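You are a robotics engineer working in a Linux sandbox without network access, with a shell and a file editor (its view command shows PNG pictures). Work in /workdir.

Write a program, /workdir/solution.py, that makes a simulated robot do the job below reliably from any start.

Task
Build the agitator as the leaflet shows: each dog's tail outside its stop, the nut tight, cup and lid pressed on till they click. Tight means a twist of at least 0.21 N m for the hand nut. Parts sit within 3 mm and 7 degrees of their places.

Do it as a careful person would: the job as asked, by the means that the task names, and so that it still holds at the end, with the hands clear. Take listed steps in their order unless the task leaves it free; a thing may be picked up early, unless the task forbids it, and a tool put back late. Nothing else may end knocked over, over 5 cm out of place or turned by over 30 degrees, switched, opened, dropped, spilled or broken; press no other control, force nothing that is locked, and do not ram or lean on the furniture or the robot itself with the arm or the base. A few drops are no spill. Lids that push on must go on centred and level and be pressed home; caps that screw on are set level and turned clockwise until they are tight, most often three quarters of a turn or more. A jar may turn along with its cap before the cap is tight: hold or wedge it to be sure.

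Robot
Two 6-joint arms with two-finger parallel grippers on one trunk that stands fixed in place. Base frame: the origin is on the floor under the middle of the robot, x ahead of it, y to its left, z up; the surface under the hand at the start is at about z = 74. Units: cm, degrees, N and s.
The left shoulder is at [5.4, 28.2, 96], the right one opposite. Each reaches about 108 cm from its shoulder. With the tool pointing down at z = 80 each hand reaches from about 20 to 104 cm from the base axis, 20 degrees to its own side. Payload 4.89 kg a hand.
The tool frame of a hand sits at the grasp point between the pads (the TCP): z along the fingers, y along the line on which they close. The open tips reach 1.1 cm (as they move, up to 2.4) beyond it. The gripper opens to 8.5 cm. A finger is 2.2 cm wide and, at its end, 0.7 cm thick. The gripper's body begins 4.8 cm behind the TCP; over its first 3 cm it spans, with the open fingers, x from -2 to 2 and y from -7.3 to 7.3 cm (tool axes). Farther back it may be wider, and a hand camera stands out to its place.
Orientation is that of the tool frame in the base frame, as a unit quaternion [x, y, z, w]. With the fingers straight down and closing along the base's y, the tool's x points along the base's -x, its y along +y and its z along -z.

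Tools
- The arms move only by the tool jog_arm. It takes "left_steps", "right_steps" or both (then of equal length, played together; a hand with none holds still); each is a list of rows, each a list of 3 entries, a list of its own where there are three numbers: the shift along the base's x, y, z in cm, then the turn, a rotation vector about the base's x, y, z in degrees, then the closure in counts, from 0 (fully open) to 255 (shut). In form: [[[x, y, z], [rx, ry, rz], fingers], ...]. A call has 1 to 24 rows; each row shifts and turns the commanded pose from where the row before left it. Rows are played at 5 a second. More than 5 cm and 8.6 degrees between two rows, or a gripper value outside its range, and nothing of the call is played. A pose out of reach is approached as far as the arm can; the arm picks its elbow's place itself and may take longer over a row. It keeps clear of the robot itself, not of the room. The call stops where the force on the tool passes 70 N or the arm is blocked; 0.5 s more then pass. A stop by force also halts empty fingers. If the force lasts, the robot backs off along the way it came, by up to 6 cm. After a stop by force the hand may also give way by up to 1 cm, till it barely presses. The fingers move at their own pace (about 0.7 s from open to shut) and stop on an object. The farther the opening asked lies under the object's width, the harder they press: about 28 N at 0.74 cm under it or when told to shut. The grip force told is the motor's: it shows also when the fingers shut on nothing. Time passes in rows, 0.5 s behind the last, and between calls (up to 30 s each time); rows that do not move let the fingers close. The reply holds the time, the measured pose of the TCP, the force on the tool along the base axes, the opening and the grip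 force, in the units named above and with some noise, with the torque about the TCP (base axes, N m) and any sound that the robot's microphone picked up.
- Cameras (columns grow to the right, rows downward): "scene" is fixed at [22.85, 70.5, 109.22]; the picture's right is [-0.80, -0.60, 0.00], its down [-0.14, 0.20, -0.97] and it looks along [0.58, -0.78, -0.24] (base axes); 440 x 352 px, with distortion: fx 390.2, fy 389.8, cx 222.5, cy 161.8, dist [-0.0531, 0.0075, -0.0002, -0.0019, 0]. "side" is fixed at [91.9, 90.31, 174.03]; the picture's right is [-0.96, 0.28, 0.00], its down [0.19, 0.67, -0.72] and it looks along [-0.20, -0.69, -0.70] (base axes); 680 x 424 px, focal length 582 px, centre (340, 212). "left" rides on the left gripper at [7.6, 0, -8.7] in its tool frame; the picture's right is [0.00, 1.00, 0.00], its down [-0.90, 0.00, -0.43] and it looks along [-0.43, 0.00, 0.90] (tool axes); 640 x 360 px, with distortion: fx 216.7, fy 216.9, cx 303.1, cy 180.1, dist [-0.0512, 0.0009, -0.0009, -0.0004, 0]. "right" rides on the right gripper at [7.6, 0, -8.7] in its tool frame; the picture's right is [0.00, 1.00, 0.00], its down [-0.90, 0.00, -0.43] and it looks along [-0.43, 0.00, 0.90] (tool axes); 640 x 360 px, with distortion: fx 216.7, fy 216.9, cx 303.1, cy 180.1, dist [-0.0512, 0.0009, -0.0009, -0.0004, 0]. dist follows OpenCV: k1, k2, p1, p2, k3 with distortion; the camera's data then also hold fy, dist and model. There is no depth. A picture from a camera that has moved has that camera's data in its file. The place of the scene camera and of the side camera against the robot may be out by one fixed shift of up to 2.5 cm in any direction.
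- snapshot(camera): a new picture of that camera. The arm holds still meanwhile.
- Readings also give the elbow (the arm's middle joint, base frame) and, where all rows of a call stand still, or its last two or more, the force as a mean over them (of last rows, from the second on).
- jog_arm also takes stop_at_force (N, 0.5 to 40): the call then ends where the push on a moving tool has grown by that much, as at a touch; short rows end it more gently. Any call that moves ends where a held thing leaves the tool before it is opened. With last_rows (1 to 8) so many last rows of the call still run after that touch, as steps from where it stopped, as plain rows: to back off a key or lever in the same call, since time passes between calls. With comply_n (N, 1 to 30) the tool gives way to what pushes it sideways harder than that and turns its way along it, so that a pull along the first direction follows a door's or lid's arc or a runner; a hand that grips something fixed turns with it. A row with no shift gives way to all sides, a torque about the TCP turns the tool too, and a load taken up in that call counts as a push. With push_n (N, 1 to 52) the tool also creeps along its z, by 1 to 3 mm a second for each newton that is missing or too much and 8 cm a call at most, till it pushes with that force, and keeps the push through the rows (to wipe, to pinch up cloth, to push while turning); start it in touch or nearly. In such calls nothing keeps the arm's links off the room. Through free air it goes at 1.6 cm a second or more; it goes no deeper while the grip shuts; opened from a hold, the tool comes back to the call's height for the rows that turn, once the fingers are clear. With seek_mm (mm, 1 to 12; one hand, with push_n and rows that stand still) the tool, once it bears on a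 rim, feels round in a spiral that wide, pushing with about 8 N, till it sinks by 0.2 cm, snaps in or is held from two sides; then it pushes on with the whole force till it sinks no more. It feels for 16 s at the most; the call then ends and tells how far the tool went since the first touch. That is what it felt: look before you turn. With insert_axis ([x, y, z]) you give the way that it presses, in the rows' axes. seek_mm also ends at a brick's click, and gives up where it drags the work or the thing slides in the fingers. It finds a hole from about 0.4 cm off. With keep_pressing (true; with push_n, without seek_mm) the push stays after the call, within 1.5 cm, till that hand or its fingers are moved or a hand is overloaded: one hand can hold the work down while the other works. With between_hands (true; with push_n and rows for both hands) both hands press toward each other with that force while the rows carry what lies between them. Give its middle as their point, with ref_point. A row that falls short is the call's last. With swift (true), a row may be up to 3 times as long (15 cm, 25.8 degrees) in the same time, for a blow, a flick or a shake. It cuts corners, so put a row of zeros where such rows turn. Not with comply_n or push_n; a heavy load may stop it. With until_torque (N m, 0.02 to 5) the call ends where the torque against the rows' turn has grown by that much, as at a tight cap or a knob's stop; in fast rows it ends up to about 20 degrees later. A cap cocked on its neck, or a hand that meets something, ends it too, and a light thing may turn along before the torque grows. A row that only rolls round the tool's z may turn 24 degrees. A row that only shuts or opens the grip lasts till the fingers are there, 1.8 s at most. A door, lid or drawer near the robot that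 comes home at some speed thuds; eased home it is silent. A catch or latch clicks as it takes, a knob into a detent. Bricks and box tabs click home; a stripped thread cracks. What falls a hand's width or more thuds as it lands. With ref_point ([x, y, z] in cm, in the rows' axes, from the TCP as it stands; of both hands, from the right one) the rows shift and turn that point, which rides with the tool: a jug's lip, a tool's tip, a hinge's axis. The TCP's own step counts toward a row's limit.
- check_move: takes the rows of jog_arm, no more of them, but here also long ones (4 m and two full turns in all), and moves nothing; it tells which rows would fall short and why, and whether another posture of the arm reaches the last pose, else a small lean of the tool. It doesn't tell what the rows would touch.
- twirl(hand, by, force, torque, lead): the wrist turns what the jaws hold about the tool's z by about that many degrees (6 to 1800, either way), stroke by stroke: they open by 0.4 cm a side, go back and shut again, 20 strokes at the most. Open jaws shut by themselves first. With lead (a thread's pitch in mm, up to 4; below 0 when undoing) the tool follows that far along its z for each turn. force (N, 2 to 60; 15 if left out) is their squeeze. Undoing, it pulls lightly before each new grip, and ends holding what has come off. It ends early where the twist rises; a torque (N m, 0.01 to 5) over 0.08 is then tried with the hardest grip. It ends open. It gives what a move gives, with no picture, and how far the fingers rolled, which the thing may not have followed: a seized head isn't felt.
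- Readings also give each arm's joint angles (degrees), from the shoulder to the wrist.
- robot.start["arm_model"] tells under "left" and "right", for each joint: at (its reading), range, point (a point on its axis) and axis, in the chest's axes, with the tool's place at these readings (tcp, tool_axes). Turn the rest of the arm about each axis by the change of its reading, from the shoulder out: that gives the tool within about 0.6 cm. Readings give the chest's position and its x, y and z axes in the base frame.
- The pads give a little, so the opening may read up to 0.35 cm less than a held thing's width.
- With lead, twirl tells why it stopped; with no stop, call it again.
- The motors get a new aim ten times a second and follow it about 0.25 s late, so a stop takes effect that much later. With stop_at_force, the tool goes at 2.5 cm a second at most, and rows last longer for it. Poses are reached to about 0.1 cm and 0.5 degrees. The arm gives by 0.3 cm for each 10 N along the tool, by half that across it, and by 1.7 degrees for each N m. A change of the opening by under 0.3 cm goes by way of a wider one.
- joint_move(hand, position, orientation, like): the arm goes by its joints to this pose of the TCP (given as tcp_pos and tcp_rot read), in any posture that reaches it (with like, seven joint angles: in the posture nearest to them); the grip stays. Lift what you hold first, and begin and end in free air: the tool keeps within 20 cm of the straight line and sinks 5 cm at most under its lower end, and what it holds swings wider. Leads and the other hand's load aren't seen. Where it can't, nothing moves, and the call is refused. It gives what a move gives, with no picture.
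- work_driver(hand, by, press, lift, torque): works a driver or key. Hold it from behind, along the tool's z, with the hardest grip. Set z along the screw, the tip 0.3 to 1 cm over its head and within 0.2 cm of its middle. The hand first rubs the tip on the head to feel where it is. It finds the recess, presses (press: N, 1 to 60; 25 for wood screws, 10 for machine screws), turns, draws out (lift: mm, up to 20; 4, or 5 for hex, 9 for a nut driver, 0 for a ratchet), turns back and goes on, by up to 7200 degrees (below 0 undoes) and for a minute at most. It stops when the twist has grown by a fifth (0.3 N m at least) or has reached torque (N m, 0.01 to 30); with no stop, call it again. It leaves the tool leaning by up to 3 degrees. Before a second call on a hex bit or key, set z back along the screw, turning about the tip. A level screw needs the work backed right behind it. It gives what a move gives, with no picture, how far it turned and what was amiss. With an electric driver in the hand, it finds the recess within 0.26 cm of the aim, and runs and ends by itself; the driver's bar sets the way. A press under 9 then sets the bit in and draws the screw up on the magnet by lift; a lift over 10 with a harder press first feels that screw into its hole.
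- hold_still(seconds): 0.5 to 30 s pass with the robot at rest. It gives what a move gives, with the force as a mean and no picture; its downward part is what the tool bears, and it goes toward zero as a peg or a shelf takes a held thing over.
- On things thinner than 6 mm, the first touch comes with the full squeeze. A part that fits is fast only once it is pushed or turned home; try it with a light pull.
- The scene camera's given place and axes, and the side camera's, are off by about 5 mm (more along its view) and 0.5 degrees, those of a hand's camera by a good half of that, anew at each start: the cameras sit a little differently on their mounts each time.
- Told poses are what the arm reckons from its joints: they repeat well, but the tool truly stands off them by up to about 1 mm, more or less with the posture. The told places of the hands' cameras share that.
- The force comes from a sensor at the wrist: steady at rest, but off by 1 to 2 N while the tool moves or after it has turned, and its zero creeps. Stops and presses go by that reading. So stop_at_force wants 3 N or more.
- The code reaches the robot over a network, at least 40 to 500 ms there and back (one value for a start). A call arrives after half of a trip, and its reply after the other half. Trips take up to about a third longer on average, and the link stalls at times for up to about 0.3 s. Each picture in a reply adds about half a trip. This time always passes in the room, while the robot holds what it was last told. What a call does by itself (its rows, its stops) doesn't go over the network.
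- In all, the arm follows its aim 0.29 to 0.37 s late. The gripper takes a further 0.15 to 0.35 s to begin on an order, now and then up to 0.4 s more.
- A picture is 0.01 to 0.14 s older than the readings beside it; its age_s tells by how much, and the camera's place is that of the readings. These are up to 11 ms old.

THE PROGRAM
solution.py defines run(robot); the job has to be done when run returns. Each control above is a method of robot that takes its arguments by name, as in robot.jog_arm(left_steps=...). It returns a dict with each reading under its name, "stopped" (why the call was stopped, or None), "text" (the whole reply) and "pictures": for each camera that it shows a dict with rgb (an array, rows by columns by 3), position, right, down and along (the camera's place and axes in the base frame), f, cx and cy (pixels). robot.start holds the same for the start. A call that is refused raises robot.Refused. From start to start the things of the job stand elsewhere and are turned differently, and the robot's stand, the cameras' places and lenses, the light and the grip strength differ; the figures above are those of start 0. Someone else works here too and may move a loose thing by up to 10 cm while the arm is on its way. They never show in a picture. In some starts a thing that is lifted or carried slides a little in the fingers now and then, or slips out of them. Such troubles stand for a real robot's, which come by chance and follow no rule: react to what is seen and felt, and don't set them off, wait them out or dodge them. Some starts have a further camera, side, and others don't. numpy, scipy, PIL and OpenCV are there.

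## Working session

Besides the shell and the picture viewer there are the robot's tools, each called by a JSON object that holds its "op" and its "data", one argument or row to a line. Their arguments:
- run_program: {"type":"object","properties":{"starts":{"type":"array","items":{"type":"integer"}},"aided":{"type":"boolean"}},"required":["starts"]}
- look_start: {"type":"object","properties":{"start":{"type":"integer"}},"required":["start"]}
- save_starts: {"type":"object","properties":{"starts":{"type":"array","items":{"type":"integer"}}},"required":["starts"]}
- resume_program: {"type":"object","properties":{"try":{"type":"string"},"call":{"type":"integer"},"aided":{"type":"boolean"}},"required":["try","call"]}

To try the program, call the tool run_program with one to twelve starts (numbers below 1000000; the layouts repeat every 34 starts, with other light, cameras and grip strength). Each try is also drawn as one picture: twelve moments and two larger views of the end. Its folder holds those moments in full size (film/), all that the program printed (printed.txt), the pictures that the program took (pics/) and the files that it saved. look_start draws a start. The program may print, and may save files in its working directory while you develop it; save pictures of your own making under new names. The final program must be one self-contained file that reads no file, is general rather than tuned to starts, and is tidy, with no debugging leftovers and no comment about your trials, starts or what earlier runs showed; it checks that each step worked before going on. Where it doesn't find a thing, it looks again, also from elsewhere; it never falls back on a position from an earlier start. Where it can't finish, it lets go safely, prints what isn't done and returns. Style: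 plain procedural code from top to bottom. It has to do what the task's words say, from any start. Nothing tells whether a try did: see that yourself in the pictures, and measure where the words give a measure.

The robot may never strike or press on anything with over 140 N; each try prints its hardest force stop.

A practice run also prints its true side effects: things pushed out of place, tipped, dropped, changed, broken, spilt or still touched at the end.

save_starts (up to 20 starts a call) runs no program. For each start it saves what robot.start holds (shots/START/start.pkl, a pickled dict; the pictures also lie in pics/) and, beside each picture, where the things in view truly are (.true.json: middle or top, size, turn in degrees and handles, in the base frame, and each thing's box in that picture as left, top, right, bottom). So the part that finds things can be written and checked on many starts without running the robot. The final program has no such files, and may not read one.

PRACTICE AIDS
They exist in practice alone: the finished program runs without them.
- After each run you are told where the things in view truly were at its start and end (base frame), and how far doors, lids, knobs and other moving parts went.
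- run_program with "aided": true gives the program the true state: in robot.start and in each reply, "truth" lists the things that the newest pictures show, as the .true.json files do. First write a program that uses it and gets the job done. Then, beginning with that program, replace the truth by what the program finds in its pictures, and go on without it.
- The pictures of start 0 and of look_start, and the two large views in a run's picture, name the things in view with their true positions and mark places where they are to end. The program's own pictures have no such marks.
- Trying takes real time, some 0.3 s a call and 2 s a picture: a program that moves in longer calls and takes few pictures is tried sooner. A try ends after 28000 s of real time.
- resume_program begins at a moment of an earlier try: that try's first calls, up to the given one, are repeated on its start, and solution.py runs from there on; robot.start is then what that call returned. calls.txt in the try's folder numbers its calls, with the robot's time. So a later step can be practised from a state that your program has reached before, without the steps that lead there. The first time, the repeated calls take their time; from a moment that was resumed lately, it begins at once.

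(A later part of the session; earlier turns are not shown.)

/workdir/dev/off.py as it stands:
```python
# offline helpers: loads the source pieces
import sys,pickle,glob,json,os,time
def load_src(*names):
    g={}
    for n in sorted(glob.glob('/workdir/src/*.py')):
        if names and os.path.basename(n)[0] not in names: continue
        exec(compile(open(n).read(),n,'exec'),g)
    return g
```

```bash
cd /workdir && cat dev/build.py dev/dbg.py dev/rlib.py dev/r.py dev/draw.py
```

```text
# build.py [main.py [checkpoint.pkl]] : without arguments the clean program
import sys,glob,base64,zlib,pickle
s=''.join(open(f).read() for f in sorted(glob.glob('/workdir/src/*.py')))
if len(sys.argv)>1:
    s+='\n\n'+open('/workdir/dev/draw.py').read()+open('/workdir/dev/dbg.py').read()
    if len(sys.argv)>2:
        b=open(sys.argv[2],'rb').read(); s+=f'\nBLOB={base64.b64encode(zlib.compress(b))!r}\n'; print('resume at call',pickle.loads(b)['call'])
    s+=open(sys.argv[1]).read()
open('/workdir/solution.py','w').write(s); compile(s,'solution.py','exec'); print(len(s.splitlines()),'lines')


# ================= practice hooks (never part of the final program)
import pickle, time, base64, zlib
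LOG=open('log.txt','w'); D=dict(n=0,pic=0,truth=None,t0=time.time(),ims=[])
def log(*a):
    t=state.get('reading',{}).get('time_s',0)
    LOG.write(f"[{D['n']:3d} {t:6.1f}] "+' '.join(str(np.round(x,2).tolist()) if isinstance(x,(np.ndarray,float,np.floating)) else str(x) for x in a)+'\n'); LOG.flush()
def say(*a):
    log(*a); print(D['n'],*[np.round(x,2).tolist() if isinstance(x,(np.ndarray,float,np.floating)) else x for x in a])
class Proxy:
    def __init__(s,r): s.r=r; s.start=r.start; s.Refused=r.Refused
    def __getattr__(s,name):
        def f(**k):
            r=getattr(s.r,name)(**k); D['n']+=1
            if r.get('truth'): D['truth']=r['truth']
            h=k.get('hand') or ('left' if 'left_steps' in k else 'right' if 'right_steps' in k else None)
            if h and h+'_tcp_pos' in r:
                rows=k.get(h+'_steps'); opts={a:b for a,b in k.items() if not a.endswith('steps')}
                d=np.sum([x[0] for x in rows],0) if rows else ''; a=np.sum([x[1] for x in rows],0) if rows else ''
                extra={a:b for a,b in r.items() if not a.startswith(('left','right','chest','time_s','stopped','text','pictures','truth'))}
                state['reading']=r
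                log('  ',name,h[0],len(rows or []),d,np.round(a,1) if rows else '',rows[-1][2] if rows else '',opts or '','->',r[h+'_tcp_pos'],'F',r[h+'_wrist_force'],'T',r[h+'_ft_torque'],'w',r[h+'_gripper_width'],r[h+'_gripper_force'],('STOP '+r['stopped']) if r['stopped'] else '',extra or '')
                if name!='jog_arm' or 'seek_mm' in k: log(r['text'])
            return r
        return f
def true_pose(t):
    c=[from_truth(x) for x in D['truth'] or [] if NAMES.get(x['name'])==t['kind']]
    if not c: return None
    return min(c,key=lambda x:np.linalg.norm(x['pos']-t['pos']))
def vs_truth(t):
    x=true_pose(t)
    return '' if x is None else f" err {np.round(t['pos']-x['pos'],2).tolist()} {wrap(yaw_of(t['rot'])-yaw_of(x['rot']),360 if t['kind']=='dog' else 90):.1f} tilt {x['tilt']}"
_look=look
def look(hand):
    v=_look(hand); D['pic']+=1; v['id']=f"{D['pic']:03d}"
    keep={k:state[k] for k in('things','camera_error','board') if k in state}
    pickle.dump(dict(pic=v['lens'],hand=hand,tool=v['tool'],width=v['width'],state=keep,truth=D['truth'],call=D['n']),open(f"v{v['id']}.pkl",'wb'))
    log('look',v['id'],hand,'noise',v['noise'],'mount',(v['pos']-v['tool'][0])@v['tool'][1])
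    return v
def report(views,groups,before):
    for g,(p,r) in zip(groups,before):
        t=g[0]; log('fit',views[-1].get('id'),t['kind'],t['place'],'by',t['pos']-p,np.round(turn_vector(t['rot']@r.T),1),'at',t['pos'],np.round(turn_vector(t['rot']@turn_z(-yaw_of(t['rot'])))[:2],1),round(yaw_of(t['rot']),1),'agree',np.array(agreement(views[-1],g)),vs_truth(t))
    v=views[-1]; v.setdefault('groups',[]); v['groups']+=[g for g in groups if not any(g[0] is x[0] for x in v['groups'])]
    if 'id' in v: cv2.imwrite(f"o{v['id']}.jpg",draw_view(v,v['groups'],sc=2,text=v['id']),[1,90])
_fit=fit; _follow=follow
def fit(views,groups,freedom,*a,**k):
    before=[(g[0]['pos'].copy(),g[0]['rot'].copy()) for g in groups]; _fit(views,groups,freedom,*a,**k)
    if not D.get('quiet'): report(views,groups,before)
def follow(view,group,*a,**k):
    before=[(group[0]['pos'].copy(),group[0]['rot'].copy())]; q=D.get('quiet'); D['quiet']=1; r=_follow(view,group,*a,**k); D['quiet']=q
    if not q: report([view],[group],before)
    return r
def checkpoint(tag):
    keep={k:v for k,v in state.items() if k not in('robot','balls','reading','views')}
    pickle.dump(dict(state=keep,call=D['n']),open(f'ck_{tag}.pkl','wb')); log('CHECKPOINT',tag)
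def restore(robot,blob):
    c=pickle.loads(zlib.decompress(base64.b64decode(blob))); state.update(c['state']); D['n']=c['call']
    state.update(robot=Proxy(robot),balls={})
    state['reading']=robot.start; D['truth']=robot.start.get('truth')
    for i,t in enumerate(state['things']): t.setdefault('name',100+i)
def truth_start(robot):
    D['truth']=robot.start['truth']
    state.update(robot=Proxy(robot),reading=robot.start,held=None,busy=None,balls={},closure=dict(left=0,right=0),board=74.9,
        camera_error={h:np.zeros(6) for h in HANDS},arms={h:read_arm(robot.start,h) for h in HANDS})
    state['things']=[x for x in map(from_truth,D['truth']) if x and x['kind']!='leaflet']
    b=the('base'); y=yaw_of(b['rot'])+90; state['middle']=b['pos'].copy()
    state['things'].append(new_thing('leaflet',b['pos']+turn_z(y)@[15.5,-22.5,0],y))
    for h in HANDS: park(h)
    for h,side in zip(HANDS,(1,-1)):
        views=[]
        for (f,s),hd,lean in [((-4,14),0,0),((-6,30),20,-15),((-8,22),-70,20),((-6,22),80,15),((-8,8),-10,30),((-12,20),140,0)]:
            p=b['pos']+turn_z(y)@[f,side*s,29]; travel(h,p,tool_rotation(outward(h,p)+side*hd,lean)); views.append(look(h))
        groups=[[t] for t in state['things'] if t['kind']!='leaflet']
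        D['quiet']=1
        fit(views,groups,(0,)*6,(6,4,3),(.4,.4,.4,.5,.5,.5)); D['quiet']=0
        fit(views,groups,(.2,.2,0,0,0,2),(3,2,1.5,1.5),(.4,.4,.4,.5,.5,.5)); say(h,state['camera_error'][h])
    checkpoint('cal')
import itertools
def go(part,targets,depth=0.6,only=None):
    for k in range(3):
        plans=plan_grasps(part,targets); plan=min((p for p in plans if p and only in(None,p['target'])),key=lambda p:p['cost']); say(part['kind'],{a:b if not isinstance(b,float) else round(float(b),1) for a,b in plan.items()})
        try: pick(part,plan); break
        except Trouble as e:
            say('TROUBLE',e); shift(plan['hand'],12*UP); look(plan['hand'])
            c=[from_truth(x) for x in D['truth'] if NAMES.get(x['name'])==part['kind']]
            c=[x for x in c if all(flat_distance(x['pos'],t['pos'])>1 for t in standing(part['kind'],part))]
            x=min(c,key=lambda x:flat_distance(x['pos'],part['pos'])); part.update(pos=x['pos'],rot=x['rot'])
    bring(part,plan); checkpoint(part['kind']+str(only or '')+'_over'); insert(part,plan,depth); say('inserted',height_of(part)); return plan
def tr(*kinds): say([(x['name'].split()[-1],x['centre'],x['yaw'],x['tilt'],x['foot_top_z']) for x in D['truth'] if NAMES.get(x['name']) in kinds])
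def after(h,part):
    shift(h,5*UP); v=look(h); fit([v],[assembly()],ON_BOARD); fit([v],[[part]],(.1,.1,.1,0,0,5)); tr('base',part['kind'])
def seat(plan,p,z=None):
    h=plan['hand']; k=p['kind']
    lower(h,p,SEAT[k]-.4,0.1,4); say('seat',height_of(p)); let_go(h,p,'built'); p['pos']=target_of(k,plan['target'],SEAT[k])[0]; p['rot']=turn_z(yaw_of(p['rot'])); after(h,p)
def centre(k):
    b=the('base'); y=yaw_of(b['rot']); return [(b['pos']+SEAT[k]*UP,[y+90*i for i in range(4)])]
def dogs():
    used=[]
    for n in range(4-len([d for d in standing('dog') if d['place']=='built'])):
        tg=[(s,[y]) for s,y in (target_of('dog',i,SEAT['dog']) for i in range(4))]
        free=[i for i in range(4) if all(flat_distance(d['pos'],tg[i][0])>1 for d in standing('dog'))]
        ds=[d for d in standing('dog') if d['place']=='table']; P=[plan_grasps(d,tg) for d in ds]
        best=min(itertools.permutations(free),key=lambda q:sum(P[i][j]['cost'] if P[i][j] else 1000 for i,j in enumerate(q)))
        i=int(np.argmax([P[i][j]['cost'] if P[i][j] else -1 for i,j in enumerate(best)]))
        plan=go(ds[i],tg,0.5,best[i]); seat(plan,ds[i]); checkpoint(f'dog{4-len(free)}')
def run(robot):
    D['truth']=robot.start['truth']
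    state.update(robot=Proxy(robot),reading=robot.start,held=None,busy=None,balls={},closure=dict(left=0,right=0),board=75.0,things=[],
        camera_error={h:np.zeros(6) for h in HANDS},arms={h:read_arm(robot.start,h) for h in HANDS})
    D['quiet']=1
    locate_base(robot.start); checkpoint('located'); say(state['middle'],state['hands'])
    for h in HANDS: park(h)
    views=look_round(0)
    pts=level_map(state['middle'],state['forward'],35,65)
    m,base=find_base(views,pts); state['things']=[base]; calibrate(views,[[base]],1.0); settle_on(views,base,0.15); say(m,base['pos'],vs_truth(base),merit(views,[base]))
    feel_height(base); say('board',state['board'],tilt_of(tool_pose(state['busy'])[1]@FLIP),state['busy']); checkpoint('felt')
def draw_view(view,groups,half=None,sc=3,mask=True,text=''):
    img=view['lens']['rgb'][:,:,::-1].astype(np.float32)
    us=[project(view,visible_edges(view,g)[0]) for g in groups]
    allu=np.vstack(us+[np.zeros((0,2))])
    x0,y0,w,h=0,0,640,360
    if half and len(allu):
        c=(allu.max(0)+allu.min(0))/2; x0=int(np.clip(c[0]-half,0,640-2*half)); y0=int(np.clip(c[1]-half,0,360-2*half)); w=h=2*half
    elif half: w=h=2*half
    img=img[y0:y0+h,x0:x0+w]; img=(255*np.clip(img/np.percentile(img,99.5),0,1)**.7).astype(np.uint8)
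    img=cv2.resize(img,None,fx=sc,fy=sc,interpolation=cv2.INTER_CUBIC)
    if mask:
        m=cv2.resize(view['free'][y0:y0+h,x0:x0+w].astype(np.uint8),None,fx=sc,fy=sc,interpolation=cv2.INTER_NEAREST)
        cv2.drawContours(img,cv2.findContours(m,cv2.RETR_LIST,cv2.CHAIN_APPROX_SIMPLE)[0],-1,(0,160,160),1)
    for k,u in enumerate(us):
        for a in (u-[x0,y0]+.5)*sc-.5: cv2.circle(img,(int(round(a[0])),int(round(a[1]))),1,[(0,0,255),(0,255,0),(255,0,255)][k%3],-1)
    cv2.putText(img,text,(3,14),0,0.5,(0,255,255),1)
    return img
def tile(ims,cols,out):
    ims=list(ims)
    while len(ims)%cols: ims.append(ims[0]*0)
    cv2.imwrite(out,np.vstack([np.hstack(ims[r:r+cols]) for r in range(0,len(ims),cols)]))
NAMES={'agitator base':'base','thrust ring':'ring','auger':'auger','dog cam':'cam','drive dog':'dog','retainer disc':'disc','hand nut':'nut','softener cup':'cup','cup lid':'lid','leaflet':'leaflet'}
def from_truth(t):
    k=NAMES.get(t['name'])
    if not k: return None
    p=np.array([*t['centre'][:2],t['foot_top_z'][0]]); y=t['yaw']
    if k=='dog': p=p+turn_z(y)@[-.17,-.57,0]; y+=67
    if k=='leaflet': y+=90; p=p+turn_z(y)@[-9.65,0,0]
    return dict(new_thing(k,p,y),tilt=t['tilt'])
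```

View /workdir/start0/pics/000_side.png

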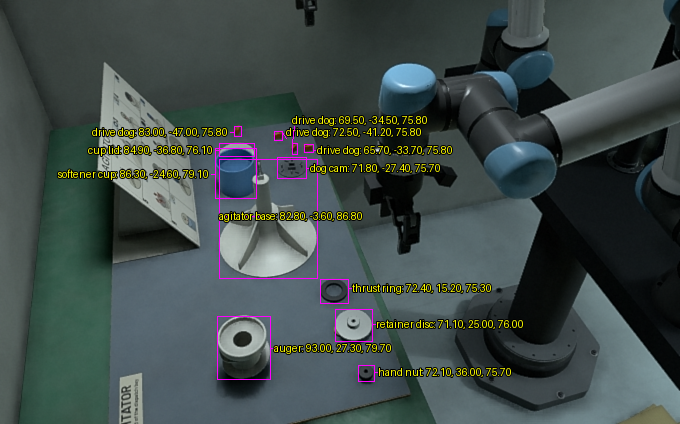

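View /workdir/start0/pics/000_scene.png

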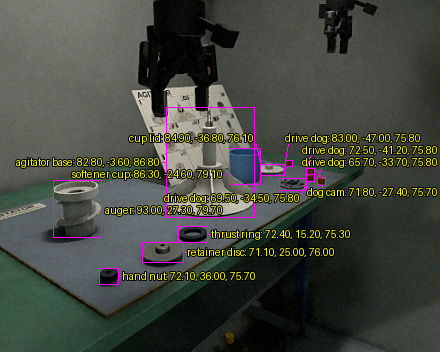

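```bash
cd /workdir && ls runs && cat dev/t3.py dev/t9.py dev/sv.py dev/vl.py && cat shots/0/pics/000_side.true.json | head -c 3500
```

```text
002_start1
004_start0
005_start0
006_start0
007_start0
008_start3
009_start0
010_start0
011_start0
012_start0
013_start0
014_start0
015_start0
016_start0
017_start0
018_start1
018_start14
018_start18
018_start19
018_start22
018_start24
018_start27
018_start32
018_start5
018_start9
from vl import *
import json,itertools
W=pickle.load(open('/workdir/dev/walls.pkl','rb'))
def setup(s):
    d=pickle.load(open(f'/workdir/shots/{s}/start.pkl','rb')); T={}
    for c in ('scene','left','right','side'):
        for t in json.load(open(f'/workdir/shots/{s}/pics/000_{c}.true.json'))['things']: T[(t['name'],tuple(t['centre']))]=t
    state.clear(); state.update(reading=d,board=74.9,balls={},held=None,arms={h:read_arm(d,h) for h in HANDS})
    state['things']=[x for x in map(from_truth,T.values()) if x and x['kind']!='leaflet']; b=the('base'); y=yaw_of(b['rot'])+90
    state['things']+=[new_thing('leaflet',b['pos']+turn_z(y)@[15.8,-22.7,0],y),new_thing('rest',b['pos']+turn_z(y)@[-10,28.6,0])]
    state.update(middle=b['pos'].copy(),forward=bearing(b['pos'])); state['hands']=[h for h in HANDS if can_serve(h)]
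    yaw=45 if s==32 else 0; p,n=W[s]; dist=58.3 if s==14 else (b['pos']-p)@n
    note_wall(b['pos']-dist*turn_z(yaw)[:,1],yaw); return b
def f(p): return 'NONE' if not p else f"{p['hand'][0]}{p['lean']}{'p' if p['way'][2] and p['way'][3]>2 else ''}/{p['cost']:.0f}"
if __name__=='__main__':
  for s in map(int,sys.argv[1:]):
    b=setup(s); y=yaw_of(b['rot']); out=[]; t0=time.time()
    for k in ('ring','auger','cam','dog','disc','nut','cup','lid'):
        if k=='dog':
            tg=[(a,[c]) for a,c in (target_of('dog',i,SEAT['dog']) for i in range(4))]; ds=standing('dog'); P=[plan_grasps(d,tg) for d in ds]
            best=min(itertools.permutations(range(4),len(ds)),key=lambda q:sum(P[i][j]['cost'] if P[i][j] else 1000 for i,j in enumerate(q)))
            out.append('['+' '.join(f(P[i][j]) for i,j in enumerate(best))+']')
            for i,j in enumerate(best): ds[i].update(pos=tg[j][0],rot=turn_z(tg[j][1][0]),place='built')
            continue
        p=the(k); pl=plan_grasps(p,[(b['pos']+(17.5 if k=='ring' else 23.3 if k=='nut' else SEAT[k])*UP,[y+90*i for i in range(4)])])[0]; out.append(f(pl))
        p.update(pos=b['pos']+SEAT[k]*UP,rot=turn_z(y),place='built')
    print(s,''.join(h[0] for h in state['hands']),' '.join(out),round(time.time()-t0),flush=True)
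from sv import *
for d in sorted(glob.glob('/workdir/runs/018_start*')):
    if d.endswith('32'): continue
    views,T=SV(d); t0=time.time(); print(d)
    base=new_thing('base',state['middle'],state['forward']); state['things']=[base]
    pts=level_map(state['middle'],state['forward'],35,65)
    ok=find_base(views,pts); calibrate(views,[[base]],1.0); base['pos'][2]=74.87; pts[...,2]=74.87; calibrate(views,[[base]])
    c=find_wall(views); p,n=state['wall']; print(' wall',round(c,2),round(bearing(n)-90,1),round((state['middle']-p)@n,1),end='')
    l=find_leaflet(views,pts); state['things'].append(l); tl=[t for t in T if t['kind']=='leaflet']; tb=[t for t in T if t['kind']=='base'][0]
    print(' leaflet',((l['pos']-tb['pos'])@turn_z(yaw_of(tb['rot'])+90)).round(1),round(yaw_of(l['rot'])-yaw_of(tb['rot'])-90,1),round(merit(views,[l]),2))
    def dbg(kind,found,merits):
        tt=[t for t in T if t['kind']==kind]; out=[]
        for f,m in zip(found,merits):
            t=min(tt,key=lambda t:flat_distance(t['pos'],f['pos'])) if tt else None
            e=flat_distance(t['pos'],f['pos']) if t else 9
            out.append(f"{m:.2f}"+(f"*({e:.2f}"+(f",{wrap(yaw_of(f['rot'])-yaw_of(t['rot']),90 if kind=='cam' else 360):.0f}" if kind in('cam','dog') else '')+')' if e<1 else ''))
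        print('  ',kind,' '.join(out),end=' |')
    state['debug']=dbg; find_parts(views,pts); print(round(time.time()-t0,1))
from vl import *
def SV(d,n=12):
    ck=pickle.load(open(d+'/ck_located.pkl','rb'))['state']; state.clear(); state.update(ck); state['balls']={}
    views=[]
    for i in range(1,n+1):
        x=pickle.load(open(d+f'/v{i:03d}.pkl','rb')); h=x['hand']
        state['reading']={h+'_tcp_pos':x['tool'][0],h+'_tcp_rot':Rotation.from_matrix(x['tool'][1]).as_quat(),h+'_gripper_width':x['width']}
        v=make_view(x['pic'],h); v['truth']=x['truth']; views.append(v)
    T={}
    for v in views:
        for t in v['truth']: T[(t['name'],tuple(t['centre']))]=t
    return views,[x for x in map(from_truth,T.values()) if x]
# loads saved views for offline work
import sys; sys.path.insert(0,'/workdir/dev')
from off import *
G=load_src(); exec(open('/workdir/dev/draw.py').read(),G); globals().update(G)
def VL(run,i,setstate=True):
    d=pickle.load(open(glob.glob(f'/workdir/runs/{run:03d}_*')[0]+f'/v{i:03d}.pkl','rb'))
    if setstate:
        state.update(d['state'])
        for k,t in enumerate(state['things']): t.setdefault('name',100+k)
    h=d['hand']; state['reading']={h+'_tcp_pos':d['tool'][0],h+'_tcp_rot':Rotation.from_matrix(d['tool'][1]).as_quat(),h+'_gripper_width':d['width']}
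    v=make_view(d['pic'],h); v['truth']=d['truth']; v['id']=f'{run}/{i}'; return v
def desc(t): return f"{t['kind']} {t['pos'].round(2)} tilt {turn_vector(t['rot']@turn_z(-yaw_of(t['rot'])))[:2].round(1)} yaw {yaw_of(t['rot']):.1f}"
{"time_s": 0.0, "things": [{"name": "agitator base", "centre": [82.8, -3.6, 86.8], "size": [22.4, 22.4, 23.8], "yaw": -92.0, "tilt": 0, "foot_top_z": [74.9, 98.7], "box": [219, 159, 317, 278]}, {"name": "thrust ring", "centre": [72.4, 15.2, 75.3], "size": [5.8, 5.8, 0.9], "yaw": -92.0, "tilt": 0, "foot_top_z": [74.9, 75.8], "box": [320, 279, 348, 303]}, {"name": "auger", "centre": [93.0, 27.3, 79.7], "size": [9.1, 9.1, 9.7], "yaw": -91.0, "tilt": 0, "foot_top_z": [74.9, 84.6], "box": [217, 316, 270, 379]}, {"name": "dog cam", "centre": [71.8, -27.4, 75.7], "size": [7.6, 7.6, 1.6], "yaw": 166.0, "tilt": 0, "foot_top_z": [74.9, 76.5], "box": [277, 157, 306, 178]}, {"name": "drive dog", "centre": [65.7, -33.7, 75.8], "size": [1.4, 2.4, 1.8], "yaw": 94.0, "tilt": 0, "foot_top_z": [74.9, 76.7], "box": [304, 144, 313, 152]}, {"name": "drive dog", "centre": [72.5, -41.2, 75.8], "size": [1.4, 2.4, 1.8], "yaw": -54.0, "tilt": 0, "foot_top_z": [74.9, 76.7], "box": [274, 131, 282, 140]}, {"name": "drive dog", "centre": [69.5, -34.5, 75.8], "size": [1.4, 2.4, 1.8], "yaw": -10.0, "tilt": 0, "foot_top_z": [74.9, 76.7], "box": [292, 143, 297, 154]}, {"name": "drive dog", "centre": [83.0, -47.0, 75.8], "size": [1.4, 2.4, 1.8], "yaw": 165.0, "tilt": 0, "foot_top_z": [74.9, 76.7], "box": [234, 126, 241, 136]}, {"name": "retainer disc", "centre": [71.1, 25.0, 76.0], "size": [7.4, 7.4, 2.2], "yaw": 134.0, "tilt": 0, "foot_top_z": [74.9, 77.1], "box": [335, 309, 372, 341]}, {"name": "hand nut", "centre": [72.1, 36.0, 75.7], "size": [2.8, 2.7, 1.6], "yaw": 169.0,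 "tilt": 0, "foot_top_z": [74.9, 76.5], "box": [358, 365, 374, 381]}, {"name": "softener cup", "centre": [86.3, -24.6, 79.1], "size": [9.5, 9.5, 8.5], "yaw": 174.0, "tilt": 0, "foot_top_z": [74.9, 83.4], "box": [215, 148, 256, 198]}, {"name": "cup lid", "centre": [84.9, -36.8, 76.1], "size": [9.5, 9.5, 2.4], "yaw": 0.0, "tilt": 0, "foot_top_z": [74.9, 77.3], "box": [219, 143, 254, 156]}]}
```

```bash
cd /workdir && ls runs/017_start0 | head -50; cat runs/017_start0/printed.txt | head -60; grep -v fit runs/017_start0/log.txt | tail -50 | cut -c1-330
```

```text
calls.txt
ck_lid.pkl
ck_lid_in.pkl
ck_lid_over.pkl
ck_lid_touch.pkl
film
film.png
log.txt
o001.jpg
o002.jpg
o003.jpg
o004.jpg
o005.jpg
o008.jpg
pics
printed.txt
solution.py
v001.pkl
v002.pkl
v003.pkl
v004.pkl
v005.pkl
v006.pkl
v007.pkl
v008.pkl
447 lid {'cost': 6.4, 'hand': 'right', 'way': (None, 0, 0, 2.6), 'lean': 20, 'pick': -11.2, 'put': 26.5, 'target': 0}
461 inserted 27.94
462 [('cup', [82.9, -3.7, 98.7], -174.0, 0, [94.4, 102.9]), ('lid', [83.0, -3.8, 104.2], 38.0, 2, [102.8, 105.5])]
463 True 27.42 None
464 [('cup', [82.9, -3.7, 98.7], -174.0, 0, [94.4, 102.9]), ('lid', [82.9, -3.7, 103.6], 38.0, 0, [102.4, 104.9])]
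465 None 27.42 [-0.3, 0.8, 3.4] None
466 None 27.4 [-0.6, 0.7, 6.5] None
467 None 27.39 [-0.5, 0.5, 10.0] None
468 None 27.36 [0.0, 0.5, 13.2] None
469 None 27.27 [-0.8, 2.0, 14.8] snap
470 None 27.27 [-0.3, 1.2, 18.0] None
471 None 27.27 [-0.8, 1.9, 20.8] None
472 None 27.26 [-0.3, 0.5, 23.5] None
475 [('base', [82.9, -3.7, 86.8], -97.0, 0, [74.9, 98.7]), ('cup', [82.9, -3.7, 98.7], -174.0, 0, [94.4, 102.9]), ('lid', [82.9, -3.7, 103.5], 38.0, 0, [102.3, 104.7])]
[447  806.9] lid {'cost': 6.4, 'hand': 'right', 'way': (None, 0, 0, 2.6), 'lean': 20, 'pick': -11.2, 'put': 26.5, 'target': 0}
[448  811.3]    jog_arm r 17 [2.05, -32.82, -22.65] [1.8, -11.5, -37.6] 128  -> [84.67, -36.75, 84.56] F [2.1, -0.3, -0.8] T [0.05, 0.26, 0.01] w 4.2 0.1  
[449  811.3] look 001 right noise 0.96 mount [7.71, -0.04, -8.69]
[450  812.8]    jog_arm r 1 [-0.05, 0.07, -3.78] [-0.2, -0.3, -0.2] 128  -> [84.6, -36.66, 80.8] F [1.9, -0.2, -0.2] T [0.05, 0.26, -0.01] w 4.2 0.0  
[451  812.8] look 002 right noise 0.94 mount [7.63, -0.03, -8.65]
[452  815.5]    jog_arm r 8 [0.0, 0.0, -2.27] [0.0, 0.0, 0.0] 128 {'stop_at_force': 6} -> [84.61, -36.64, 78.55] F [0.2, -0.3, 0.0] T [0.06, 0.03, 0.01] w 4.2 0.0  
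[453  818.0]    jog_arm r 2 [0.0, 0.0, 0.0] [0.0, 0.0, 0.0] 255  -> [84.61, -36.64, 78.55] F [-0.2, 0.1, 0.4] T [-0.02, -0.01, -0.01] w 2.56 27.8  
[454  819.4]    jog_arm r 3 [0.0, 0.0, 1.0] [0.0, 0.0, 0.0] 255  -> [84.6, -36.65, 79.51] F [-0.3, -0.2, -0.6] T [0.03, -0.05, -0.01] w 2.56 27.8  
[455  819.4] look 003 right noise 0.92 mount [7.62, -0.05, -8.71]
[456  824.2]    jog_arm r 18 [-1.95, 32.78, 28.59] [-0.7, 1.2, 37.5] 255  -> [82.6, -3.92, 108.15] F [-2.2, -0.7, -0.4] T [0.08, -0.31, -0.01] w 2.56 27.9  
[457  824.2] look 004 right noise 1.23 mount [7.67, -0.01, -8.7]
[458  825.8]    jog_arm r 1 [0.09, 0.04, 0.0] [-0.2, 0.6, 0.0] 255  -> [82.7, -3.87, 108.15] F [-1.8, -0.3, -0.3] T [0.03, -0.26, -0.04] w 2.56 27.7  
[459  827.2]    jog_arm r 3 [0.0, 0.0, -1.02] [0.0, 0.0, 0.0] 255 {'stop_at_force': 6} -> [82.7, -3.84, 107.14] F [-0.1, -0.1, -0.3] T [0.01, 0.01, 0.01] w 2.56 27.7  
[459  827.2] CHECKPOINT lid_over
[460  827.2] look 005 right noise 1.23 mount [7.67, -0.05, -8.69]
[461  829.7]    jog_arm r 6 [0.0, 0.0, -0.57] [0.0, 0.0, 0.0] 255 {'stop_at_force': 4} -> [82.7, -3.85, 106.61] F [0.2, 0.2, -0.1] T [-0.03, 0.04, -0.01] w 2.56 27.5  
[461  829.7] inserted 27.94
[462  829.7] look 006 right noise 1.22 mount [7.65, -0.02, -8.66]
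[462  829.7] [('cup', [82.9, -3.7, 98.7], -174.0, 0, [94.4, 102.9]), ('lid', [83.0, -3.8, 104.2], 38.0, 2, [102.8, 105.5])]
[462  829.7] CHECKPOINT lid_in
[463  832.4]    jog_arm r 22 [0.0, 0.0, -2.14] [0.0, 0.0, 0.0] 255 {'stop_at_force': 4} -> [82.66, -3.81, 106.09] F [-0.1, 0.2, 1.2] T [0.05, -0.02, 0.0] w 2.56 27.9 STOP stopped in row 9 (right hand): the force on the tool changed by as much as was asked; the commanded pose now lies on the row's line, as far along as the tool g
[463  832.4] True 27.42 None
[464  832.4] look 007 right noise 1.23 mount [7.67, -0.03, -8.67]
[464  832.4] [('cup', [82.9, -3.7, 98.7], -174.0, 0, [94.4, 102.9]), ('lid', [82.9, -3.7, 103.6], 38.0, 0, [102.4, 104.9])]
[464  832.4] CHECKPOINT lid_touch
[465  833.6]    jog_arm r 1 [0.0, 0.0, -0.2] [0.0, 0.0, 0.0] 255  -> [82.72, -3.84, 106.09] F [-0.3, 0.8, 3.4] T [0.13, -0.08, -0.01] w 2.56 27.9  
[465  833.6] None 27.42 [-0.3, 0.8, 3.4] None
[466  834.6]    jog_arm r 1 [0.0, 0.0, -0.2] [0.0, 0.0, 0.0] 255  -> [82.7, -3.82, 106.07] F [-0.6, 0.7, 6.5] T [0.14, -0.09, -0.01] w 2.56 28.1  
[466  834.6] None 27.4 [-0.6, 0.7, 6.5] None
[467  835.6]    jog_arm r 1 [0.0, 0.0, -0.2] [0.0, 0.0, 0.0] 255  -> [82.68, -3.81, 106.06] F [-0.5, 0.5, 10.0] T [0.07, -0.08, -0.02] w 2.56 27.6  
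[467  835.6] None 27.39 [-0.5, 0.5, 10.0] None
[468  836.7]    jog_arm r 1 [0.0, 0.0, -0.2] [0.0, 0.0, 0.0] 255  -> [82.67, -3.8, 106.03] F [0.0, 0.5, 13.2] T [0.02, -0.04, -0.02] w 2.56 28.1  
[468  836.7] None 27.36 [0.0, 0.5, 13.2] None
[469  837.7]    jog_arm r 1 [0.0, 0.0, -0.2] [0.0, 0.0, 0.0] 255  -> [82.67, -3.81, 105.94] F [-0.8, 2.0, 14.8] T [0.06, -0.01, -0.03] w 2.56 27.9  {'heard': 'snap'}
[469  837.7] None 27.27 [-0.8, 2.0, 14.8] snap
[470  838.7]    jog_arm r 1 [0.0, 0.0, -0.2] [0.0, 0.0, 0.0] 255  -> [82.65, -3.8, 105.94] F [-0.3, 1.2, 18.0] T [0.05, 0.03, -0.03] w 2.56 27.6  
[470  838.7] None 27.27 [-0.3, 1.2, 18.0] None
[471  839.7]    jog_arm r 1 [0.0, 0.0, -0.2] [0.0, 0.0, 0.0] 255  -> [82.67, -3.83, 105.94] F [-0.8, 1.9, 20.8] T [0.07, 0.05, -0.02] w 2.56 28.2  
[471  839.7] None 27.27 [-0.8, 1.9, 20.8] None
[472  840.8]    jog_arm r 1 [0.0, 0.0, -0.2] [0.0, 0.0, 0.0] 255  -> [82.65, -3.8, 105.93] F [-0.3, 0.5, 23.5] T [0.08, 0.0, 0.0] w 2.56 28.1  
[472  840.8] None 27.26 [-0.3, 0.5, 23.5] None
[473  842.8]    jog_arm r 2 [0.0, 0.0, 0.0] [0.0, 0.0, 0.0] 161  -> [82.64, -3.82, 105.85] F [0.2, 0.1, -0.2] T [-0.02, 0.01, -0.02] w 3.16 0.1  
[474  844.2]    jog_arm r 2 [0.0, 0.0, 6.0] [0.0, 0.0, 0.0] 161  -> [82.7, -3.88, 110.49] F [-0.4, 0.2, -0.4] T [-0.02, -0.07, -0.04] w 3.16 0.1  
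[475  844.2] look 008 right noise 1.22 mount [7.66, -0.02, -8.66]
[475  844.2] [('base', [82.9, -3.7, 86.8], -97.0, 0, [74.9, 98.7]), ('cup', [82.9, -3.7, 98.7], -174.0, 0, [94.4, 102.9]), ('lid', [82.9, -3.7, 103.5], 38.0, 0, [102.3, 104.7])]
[476  847.6]    jog_arm r 12 [-22.81, -41.36, 0.41] [-2.8, 17.7, -29.8] 161  -> [59.82, -45.29, 110.85] F [1.8, -0.1, -0.1] T [0.03, 0.25, -0.01] w 3.16 0.1  
[476  847.6] CHECKPOINT lid
```

```bash
cd /workdir && for r in 014 015 016; do echo == $r; cat runs/${r}_start0/printed.txt | head -40 | cut -c1-250; done; tail -30 runs/015_start0/log.txt | cut -c1-300
```

```text
== 014
331 [-97.0, -164.0, 138.0] -0.0
332 -0.0
333 -0.01 [1.9, -0.1, 11.6]
335 0 None tw -0.1 yaw 43.43 11.5 [-97.0, -164.0, 134.0] {}
337 1 None tw -0.14 yaw 39.73 12.8 [-97.0, -164.0, 130.0] {}
339 2 None tw -0.16 yaw 35.64 10.3 [-97.0, -164.0, 128.0] {}
341 3 None tw -0.15 yaw 31.47 10.3 [-97.0, -164.0, 128.0] {}
343 4 None tw -0.06 yaw 27.41 10.9 [-97.0, -164.0, 128.0] {}
345 5 None tw -0.14 yaw 23.43 12.4 [-97.0, -164.0, 128.0] {}
347 6 None tw -0.19 yaw 19.7 13.0 [-97.0, -164.0, 126.0] {}
349 7 None tw -0.23 yaw 15.63 12.2 [-97.0, -164.0, 123.0] {}
351 8 None tw -0.23 yaw 11.93 11.9 [-97.0, -164.0, 120.0] {}
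353 9 None tw -0.16 yaw 7.57 10.6 [-97.0, -164.0, 117.0] {}
355 10 None tw -0.13 yaw 3.67 12.5 [-97.0, -164.0, 113.0] {}
357 11 None tw -0.14 yaw -0.46 12.2 [-97.0, -164.0, 109.0] {}
359 12 None tw -0.14 yaw -4.7 11.6 [-97.0, -164.0, 105.0] {}
361 13 None tw -0.13 yaw -8.49 11.9 [-97.0, -164.0, 101.0] {}
363 14 None tw -0.35 yaw -11.93 12.1 [-97.0, -164.0, 98.0] {}
365 15 None tw -0.36 yaw -15.98 10.6 [-97.0, -164.0, 97.0] {}
== 015
334 0.12 stopped in row 3 ( tw -0.03 0.11 turned -4.64 0.1 [-97.0, 133.0] []
340 0.16 stopped in row 5 ( tw 0.03 0.1 turned -4.48 1.2 [-97.0, 133.0] []
346 0.2 stopped in row 5 ( tw 0.03 0.13 turned -7.25 1.0 [-97.0, 130.0] []
352 0.24 stopped in row 6 ( tw 0.01 0.15 turned -9.77 1.1 [-97.0, 128.0] []
358 0.28 stopped in row 7 ( tw 0.02 0.17 turned -11.72 0.6 [-97.0, 126.0] []
364 0.32 stopped in row 10  tw 0.01 0.18 turned -16.74 0.8 [-97.0, 122.0] []
370 0.36 stopped in row 11  tw -0.02 0.06 turned -19.61 0.5 [-97.0, 120.0] []
376 0.4 stopped in row 24  tw -0.02 0.18 turned -46.28 1.1 [-97.0, 95.0] []
382 0.45 stopped in row 6 ( tw 0.07 0.19 turned -9.93 0.1 [-97.0, 95.0] []
388 0.5 stopped in row 7 ( tw 0.02 0.15 turned -11.36 1.0 [-97.0, 95.0] []
394 0.6  tw 0.08 -0.39 turned -47.23 14.0 [-97.0, 92.0] []
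401 0.7  tw 0.01 -0.37 turned -47.41 13.0 [-97.0, 92.0] []
== 016
406 cup {'cost': 4.7, 'hand': 'right', 'way': (None, 0, 4.53, 0.44), 'lean': 15, 'pick': -2.8, 'put': 11.5, 'target': 0}
422 inserted 19.87
423 [('base', [82.9, -3.7, 86.8], -97.0, 0, [74.9, 98.7]), ('auger', [82.9, -3.7, 90.1], -116.0, 0, [85.3, 95.0]), ('cup', [82.9, -3.7, 99.0], -174.0, 1, [94.7, 103.3])]
424 stopped in row 7 (right hand): the force on the tool changed by as much as was asked; the commanded pose now lies on the row's line, as far along as the tool got 19.57 (['heard: snap', "stopped in row 7 (right hand): the force on the tool changed
425 [('base', [82.9, -3.7, 86.8], -97.0, 0, [74.9, 98.7]), ('auger', [82.9, -3.7, 90.2], -116.0, 0, [85.3, 95.1]), ('cup', [82.9, -3.8, 98.7], -174.0, 0, [94.4, 103.0])]
428 [('base', [82.9, -3.7, 86.8], -97.0, 0, [74.9, 98.7]), ('auger', [82.9, -3.7, 90.1], -116.0, 0, [85.3, 95.0]), ('cup', [82.9, -3.7, 98.7], -174.0, 0, [94.4, 102.9])]
430 None
431 stopped in row 11 (right hand): the force on the tool changed by as much as was asked; the commanded pose now lies on the row's line, as far along as the tool got [-0.03, -0.0, 0.12]
432 None [-0.03, -0.0, 0.12] [0.3, 0.0, 3.9] ([], ['stopped', 'text', 'truth', 'pictures'])
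433 None [-0.04, -0.0, 0.11] [0.3, 0.2, 5.5] ([], ['stopped', 'text', 'truth', 'pictures'])
434 None [-0.05, -0.01, 0.1] [0.2, 0.2, 7.3] ([], ['stopped', 'text', 'truth', 'pictures'])
435 None [-0.06, -0.01, 0.09] [0.8, 0.3, 10.5] ([], ['stopped', 'text', 'truth', 'pictures'])
436 None [-0.04, -0.0, 0.09] [0.1, -0.2, 12.4] ([], ['stopped', 'text', 'truth', 'pictures'])
437 None [-0.06, -0.01, 0.08] [0.6, 0.0, 15.6] ([], ['stopped', 'text', 'truth', 'pictures'])
438 None [-0.05, 0.01, 0.08] [-0.4, -0.4, 17.3] ([], ['stopped', 'text', 'truth', 'pictures'])
439 None [-0.07, -0.01, 0.07] [0.4, -0.1, 20.4] ([], ['stopped', 'text', 'truth', 'pictures'])
440 None [-0.04, 0.01, 0.07] [-0.8, -1.1, 22.0] ([], ['stopped', 'text', 'truth', 'pictures'])
441 None [-0.06, -0.0, 0.07] [0.2, -0.4, 23.3] ([], ['stopped', 'text', 'truth', 'pictures'])
442 None [-0.07, -0.01, 0.07] [0.1, -0.2, 26.5] ([], ['stopped', 'text', 'truth', 'pictures'])
443 None [-0.05, -0.01, 0.05] [-0.2, -0.4, 29.9] ([], ['stopped', 'text', 'truth', 'pictures'])
444 None [-0.06, -0.02, 0.05] [-0.1, -0.4, 31.0] ([], ['stopped', 'text', 'truth', 'pictures'])
445 None [-0.03, 0.01, 0.05] [-1.5, -1.1, 32.9] ([], ['stopped', 'text', 'truth', 'pictures'])
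447 [('base', [82.9, -3.7, 86.8], -97.0, 0, [74.9, 98.7]), ('auger', [82.9, -3.7, 90.1], -116.0, 0, [85.3, 95.0]), ('cup', [82.9, -3.7, 98.7], -174.0, 0, [94.4, 102.9])]
[396  735.6]    jog_arm r 6 [-0.05, 0.01, 0.82] [-0.1, 0.2, 47.3] 150  -> [82.89, -3.73, 99.16] F [0.5, -0.3, -0.4] T [0.05, 0.06, 0.0] w 3.56 0.1  
[397  736.7]    jog_arm r 1 [0.01, 0.02, 0.52] [0.0, -0.1, 0.4] 150  -> [82.89, -3.72, 99.68] F [0.6, -0.1, -0.8] T [0.04, 0.07, 0.0] w 3.56 0.1  
[398  738.3]    jog_arm r 2 [0.0, 0.0, 0.0] [0.0, 0.0, 0.0] 255  -> [82.92, -3.73, 99.69] F [0.0, -1.0, 0.6] T [0.14, 0.06, -0.03] w 2.76 27.9  
[399  740.1]    jog_arm r 5 [0.0, 0.0, 0.0] [0.0, 0.0, 0.0] 255 {'push_n': 14, 'keep_pressing': True} -> [82.91, -3.74, 99.68] F [0.1, -1.2, 13.3] T [0.07, 0.12, -0.01] w 2.76 27.6  
[400  746.5]    jog_arm r 24 [0.0, 0.0, 0.0] [0.0, 0.0, -48.0] 255 {'push_n': 14, 'until_torque': 0.7} -> [82.96, -3.73, 98.87] F [2.1, -1.1, 13.0] T [0.05, 0.38, 0.37] w 2.64 28.4  
[401  746.5] look 012 right noise 1.24 mount [7.64, -0.02, -8.65]
[401  746.5] 0.7  tw 0.01 -0.37 turned -47.41 13.0 [-97.0, 92.0] []
[402  749.2]    jog_arm r 2 [0.0, 0.0, 0.0] [0.0, 0.0, 0.0] 150  -> [82.96, -3.73, 98.87] F [2.7, -0.1, -0.1] T [0.06, 0.38, 0.03] w 3.52 0.0  
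[403  751.3]    jog_arm r 6 [-0.05, 0.03, 1.04] [-0.1, 0.0, 47.7] 150  -> [82.88, -3.68, 99.16] F [0.4, -0.2, -0.1] T [0.04, 0.06, 0.0] w 3.52 0.1  
[404  752.3]    jog_arm r 1 [0.02, -0.01, 0.52] [0.1, -0.2, 0.4] 150  -> [82.85, -3.68, 99.67] F [0.2, -0.1, -0.5] T [0.03, 0.01, -0.01] w 3.52 0.0  
[404  752.3] time_s: 746.5
left_tcp_pos: [60.0, 41.33, 111.0]
left_tcp_rot: [0.009, 1.0, -0.001, 0.004]
left_wrist_force: [0.4, 0.0, 0.2]
left_ft_torque: [-0.02, 0.07, -0.01]
left_gripper_width: 3.4
left_gripper_force: 0.0
left_joint angles: [-13.7, 4.2, 0.0, 90.6, 95.1, 89.9, -14.8]
left_elbow: [9.2, 42.11, 138.41]
right_tcp_pos: [82.96, -3.73, 98.87]
right_tcp_rot: [-0.17, 0.985, -0.004, 0.001]
right_wrist_force: [2.1, -1.1, 13.0]
right_ft_torque: [0.05, 0.38, 0.37]
right_gripper_width: 2.64
right_gripper_force: 28.4
right_joint angles: [17.6, 57.9, 0.0, 25.6, 83.5, 90.5, -2.0]
right_elbow: [40.11, -30.41, 118.6]
right joints allow a turn about the tool's z of: [170.0, -170.0]
chest position: [-0.04, -0.0, 96.0]
chest axes: [[1.0, 0.0, 0.0004], [0.0, 1.0, 0.0], [-0.0004, 0.0, 1.0]]
```

```bash
cd /workdir && for r in 011 012 013 014 015 016 017; do echo "=========== $r"; sed -n '/^BLOB/,$p' runs/${r}_start0/solution.py | grep -v '^BLOB' | sed -n '/^def run/,$p' | cut -c1-260; done
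```

```text
=========== 011
def run(robot):
    restore(robot,BLOB)
    tr('base','cam','dog','disc','nut')
    p=the('disc'); plan=go(p,centre('disc')); h=plan['hand']
    lower(h,p,SEAT['disc']+.7,0.2,4); say(height_of(p)); seat(plan,p); tr('dog','cam'); checkpoint('disc')
    p=the('nut'); tg=centre('nut'); plan=min((q for q in plan_grasps(p,tg) if q),key=lambda q:q['cost']); say(plan); h=plan['hand']
    pick(p,plan); bring(p,plan); check_both(h,p); settle(h,*aim(p,0,ENTRY['nut']+.4)); checkpoint('nut_over')
    say(lower(h,p,22.0,0.1,4),height_of(p)); look(h); tr('nut','disc','base'); checkpoint('nut_touch')
=========== 012
def run(robot):
    restore(robot,BLOB)
    p=the('nut'); tg=centre('nut'); plan=min((q for q in plan_grasps(p,tg) if q),key=lambda q:q['cost']); say(plan); h=plan['hand']
    pick(p,plan); bring(p,plan); check_both(h,p); settle(h,*aim(p,0,ENTRY['nut']+.4)); checkpoint('nut_over'); tr('nut','disc','base')
    say(lower(h,p,22.0,0.1,4),height_of(p)); look(h); tr('nut','disc','base'); checkpoint('nut_touch')
    pos,R=tool_pose(h); ref=(p['pos']-pos).tolist()
    for k in range(2):
        pos,R=tool_pose(h); ref=(p['pos']+.8*UP-pos).tolist()
        play(h,[(np.zeros(3),np.array([0,0,-5.]))]*5,ref_point=ref); look(h); tr('nut','base'); say(p['pos'],state['reading']['text'][-300:])
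=========== 013
def run(robot):
    restore(robot,BLOB)
    p=the('nut'); h='left'; let_go(h,p,'built'); shift(h,5*UP)
    h='right'; state['closure'][h]=130
    b=the('base'); spot=b['pos']+22.3*UP; way=GRIPS['nut']['ways'][0]; out=outward(h,spot)
    pos,R=grasp_pose('nut',way,0,spot,out+60); say('spare',posture(h,pos,R)[:2])
    travel(h,pos+4*UP,R); v=look(h); follow(v,assembly(),NEARBY,(.5,.5,.1,0,0,2)); spot=b['pos']+22.3*UP
    pos,R=grasp_pose('nut',way,0,spot,out+60); settle(h,pos+3*UP,R); shift(h,-3*UP,.3,stop_at_force=5); checkpoint('around')
    for k in range(22):
        set_opening(h,-1); t0=twist(h)
        s=play(h,[(np.zeros(3),np.array([0,0,-8.]))]*15,until_torque=0.15,push_n=6); say(k,s,'twist',t0,twist(h),'yaw',yaw_of(tool_pose(h)[1]@FLIP),tool_pose(h)[0],state['reading'][h+'_wrist_force'])
        if s: break
        set_opening(h,3.4); move(h,[(pos,R)]); 
        if k%2==0: look(h); tr('nut','base')
    checkpoint('snug'); look(h); tr('nut','base')
=========== 014
def run(robot):
    restore(robot,BLOB)
    h='right'; pos,R=tool_pose(h)
    set_opening(h,3.5); settle(h,pos+.55*UP,turn_z(-20)@R); look(h); say(nut(),twist(h))
    set_opening(h,-1); say(twist(h))
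    play(h,[(np.zeros(3),np.zeros(3))]*8,push_n=12,keep_pressing=True); say(twist(h),state['reading'][h+'_wrist_force'])
    for k in range(16):
        s=play(h,[(np.zeros(3),np.array([0,0,-2.]))]*2+[(np.zeros(3),np.zeros(3))]*2,push_n=12,keep_pressing=True); r=state['reading']; look(h)
        say(k,s,'tw',twist(h),'yaw',yaw_of(tool_pose(h)[1]@FLIP),r[h+'_wrist_force'][2],nut(),{a:b for a,b in r.items() if 'sound' in a or 'heard' in a})
    log(r['text'])
=========== 015
def run(robot):
    restore(robot,BLOB)
    h='right'; pos,R=tool_pose(h); pos=pos+.55*UP
    set_opening(h,3.5); settle(h,pos,R)
    for T in (.12,.16,.2,.24,.28,.32,.36,.4,.45,.5,.6,.7):
        set_opening(h,-1); y0=yaw_of(tool_pose(h)[1]@FLIP)
        play(h,[(np.zeros(3),np.zeros(3))]*5,push_n=14,keep_pressing=True); t0=twist(h)
        s=play(h,[(np.zeros(3),np.array([0,0,-2.]))]*24,push_n=14,until_torque=T); r=state['reading']; look(h)
        say(T,(s or '')[:18],'tw',t0,twist(h),'turned',yaw_of(tool_pose(h)[1]@FLIP)-y0,r[h+'_wrist_force'][2],nut(),[l for l in r['text'].split('\n') if 'ound' in l or 'eard' in l or 'crack' in l])
        set_opening(h,3.5); settle(h,pos,R,.08,2)
    log(r['text'])
=========== 016
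def run(robot):
    restore(robot,BLOB); D['n']=404
    h='right'; shift(h,5*UP); v=look(h); b=the('base'); n=the('nut'); n['pos']=b['pos']+22.6*UP; n['rot']=np.eye(3)
    follow(v,[t for t in assembly() if t['kind'] not in ('dog','cam')],np.array([(0,0,0,0,0,a) for a in range(-10,10)],float),(.5,.5,.1,0,0,3))
    p=the('cup'); plan=go(p,centre('cup'),.3); h=plan['hand']; look(h); tr('cup','auger','base'); checkpoint('cup_in')
    say(lower(h,p,SEAT['cup']-1.5,0.1,4),height_of(p),heard()); look(h); tr('cup','auger','base'); checkpoint('cup_touch')
    let_go(h,p,'built'); shift(h,5*UP); v=look(h); fit([v],[[p]],(.3,.3,.3,3,3,0)); tr('cup','auger','base'); checkpoint('cup_free')
    state['closure'][h]=255; spot=b['pos'].copy(); spot[2]=p['pos'][2]+5.4; R=tool_rotation(outward(h,spot),8); pos=spot-2.41*R[:,2]
    settle(h,pos+5*UP,R); say(shift(h,-4.3*UP,.4,stop_at_force=4)); say(shift(h,-2*UP,.1,stop_at_force=4),tool_pose(h)[0]-pos); checkpoint('cup_press')
    for k in range(14):
        s=shift(h,-.15*UP); r=state['reading']; say(s,tool_pose(h)[0]-pos,r[h+'_wrist_force'],heard())
        if r[h+'_wrist_force'][2]>45: break
    shift(h,7*UP); v=look(h); fit([v],[[p]],(.3,.3,.3,3,3,0)); tr('cup','auger','base'); checkpoint('cup')
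=========== 017
def run(robot):
    restore(robot,BLOB); ENTRY['lid']=28.0; b=the('base')
    p=the('lid'); plan=go(p,centre('lid'),.1); h=plan['hand']; look(h); tr('cup','lid'); checkpoint('lid_in')
    say(bool(lower(h,p,SEAT['lid']-1.5,0.1,4)),height_of(p),heard()); look(h); tr('cup','lid'); checkpoint('lid_touch')
    for k in range(8):
        s=shift(h,-.2*UP); r=state['reading']; say(s,height_of(p),r[h+'_wrist_force'],heard())
    let_go(h,p,'built'); shift(h,6*UP); v=look(h); fit([v],[[p]],(.3,.3,.3,3,3,0)); tr('cup','lid','base'); park(h); checkpoint('lid')
```

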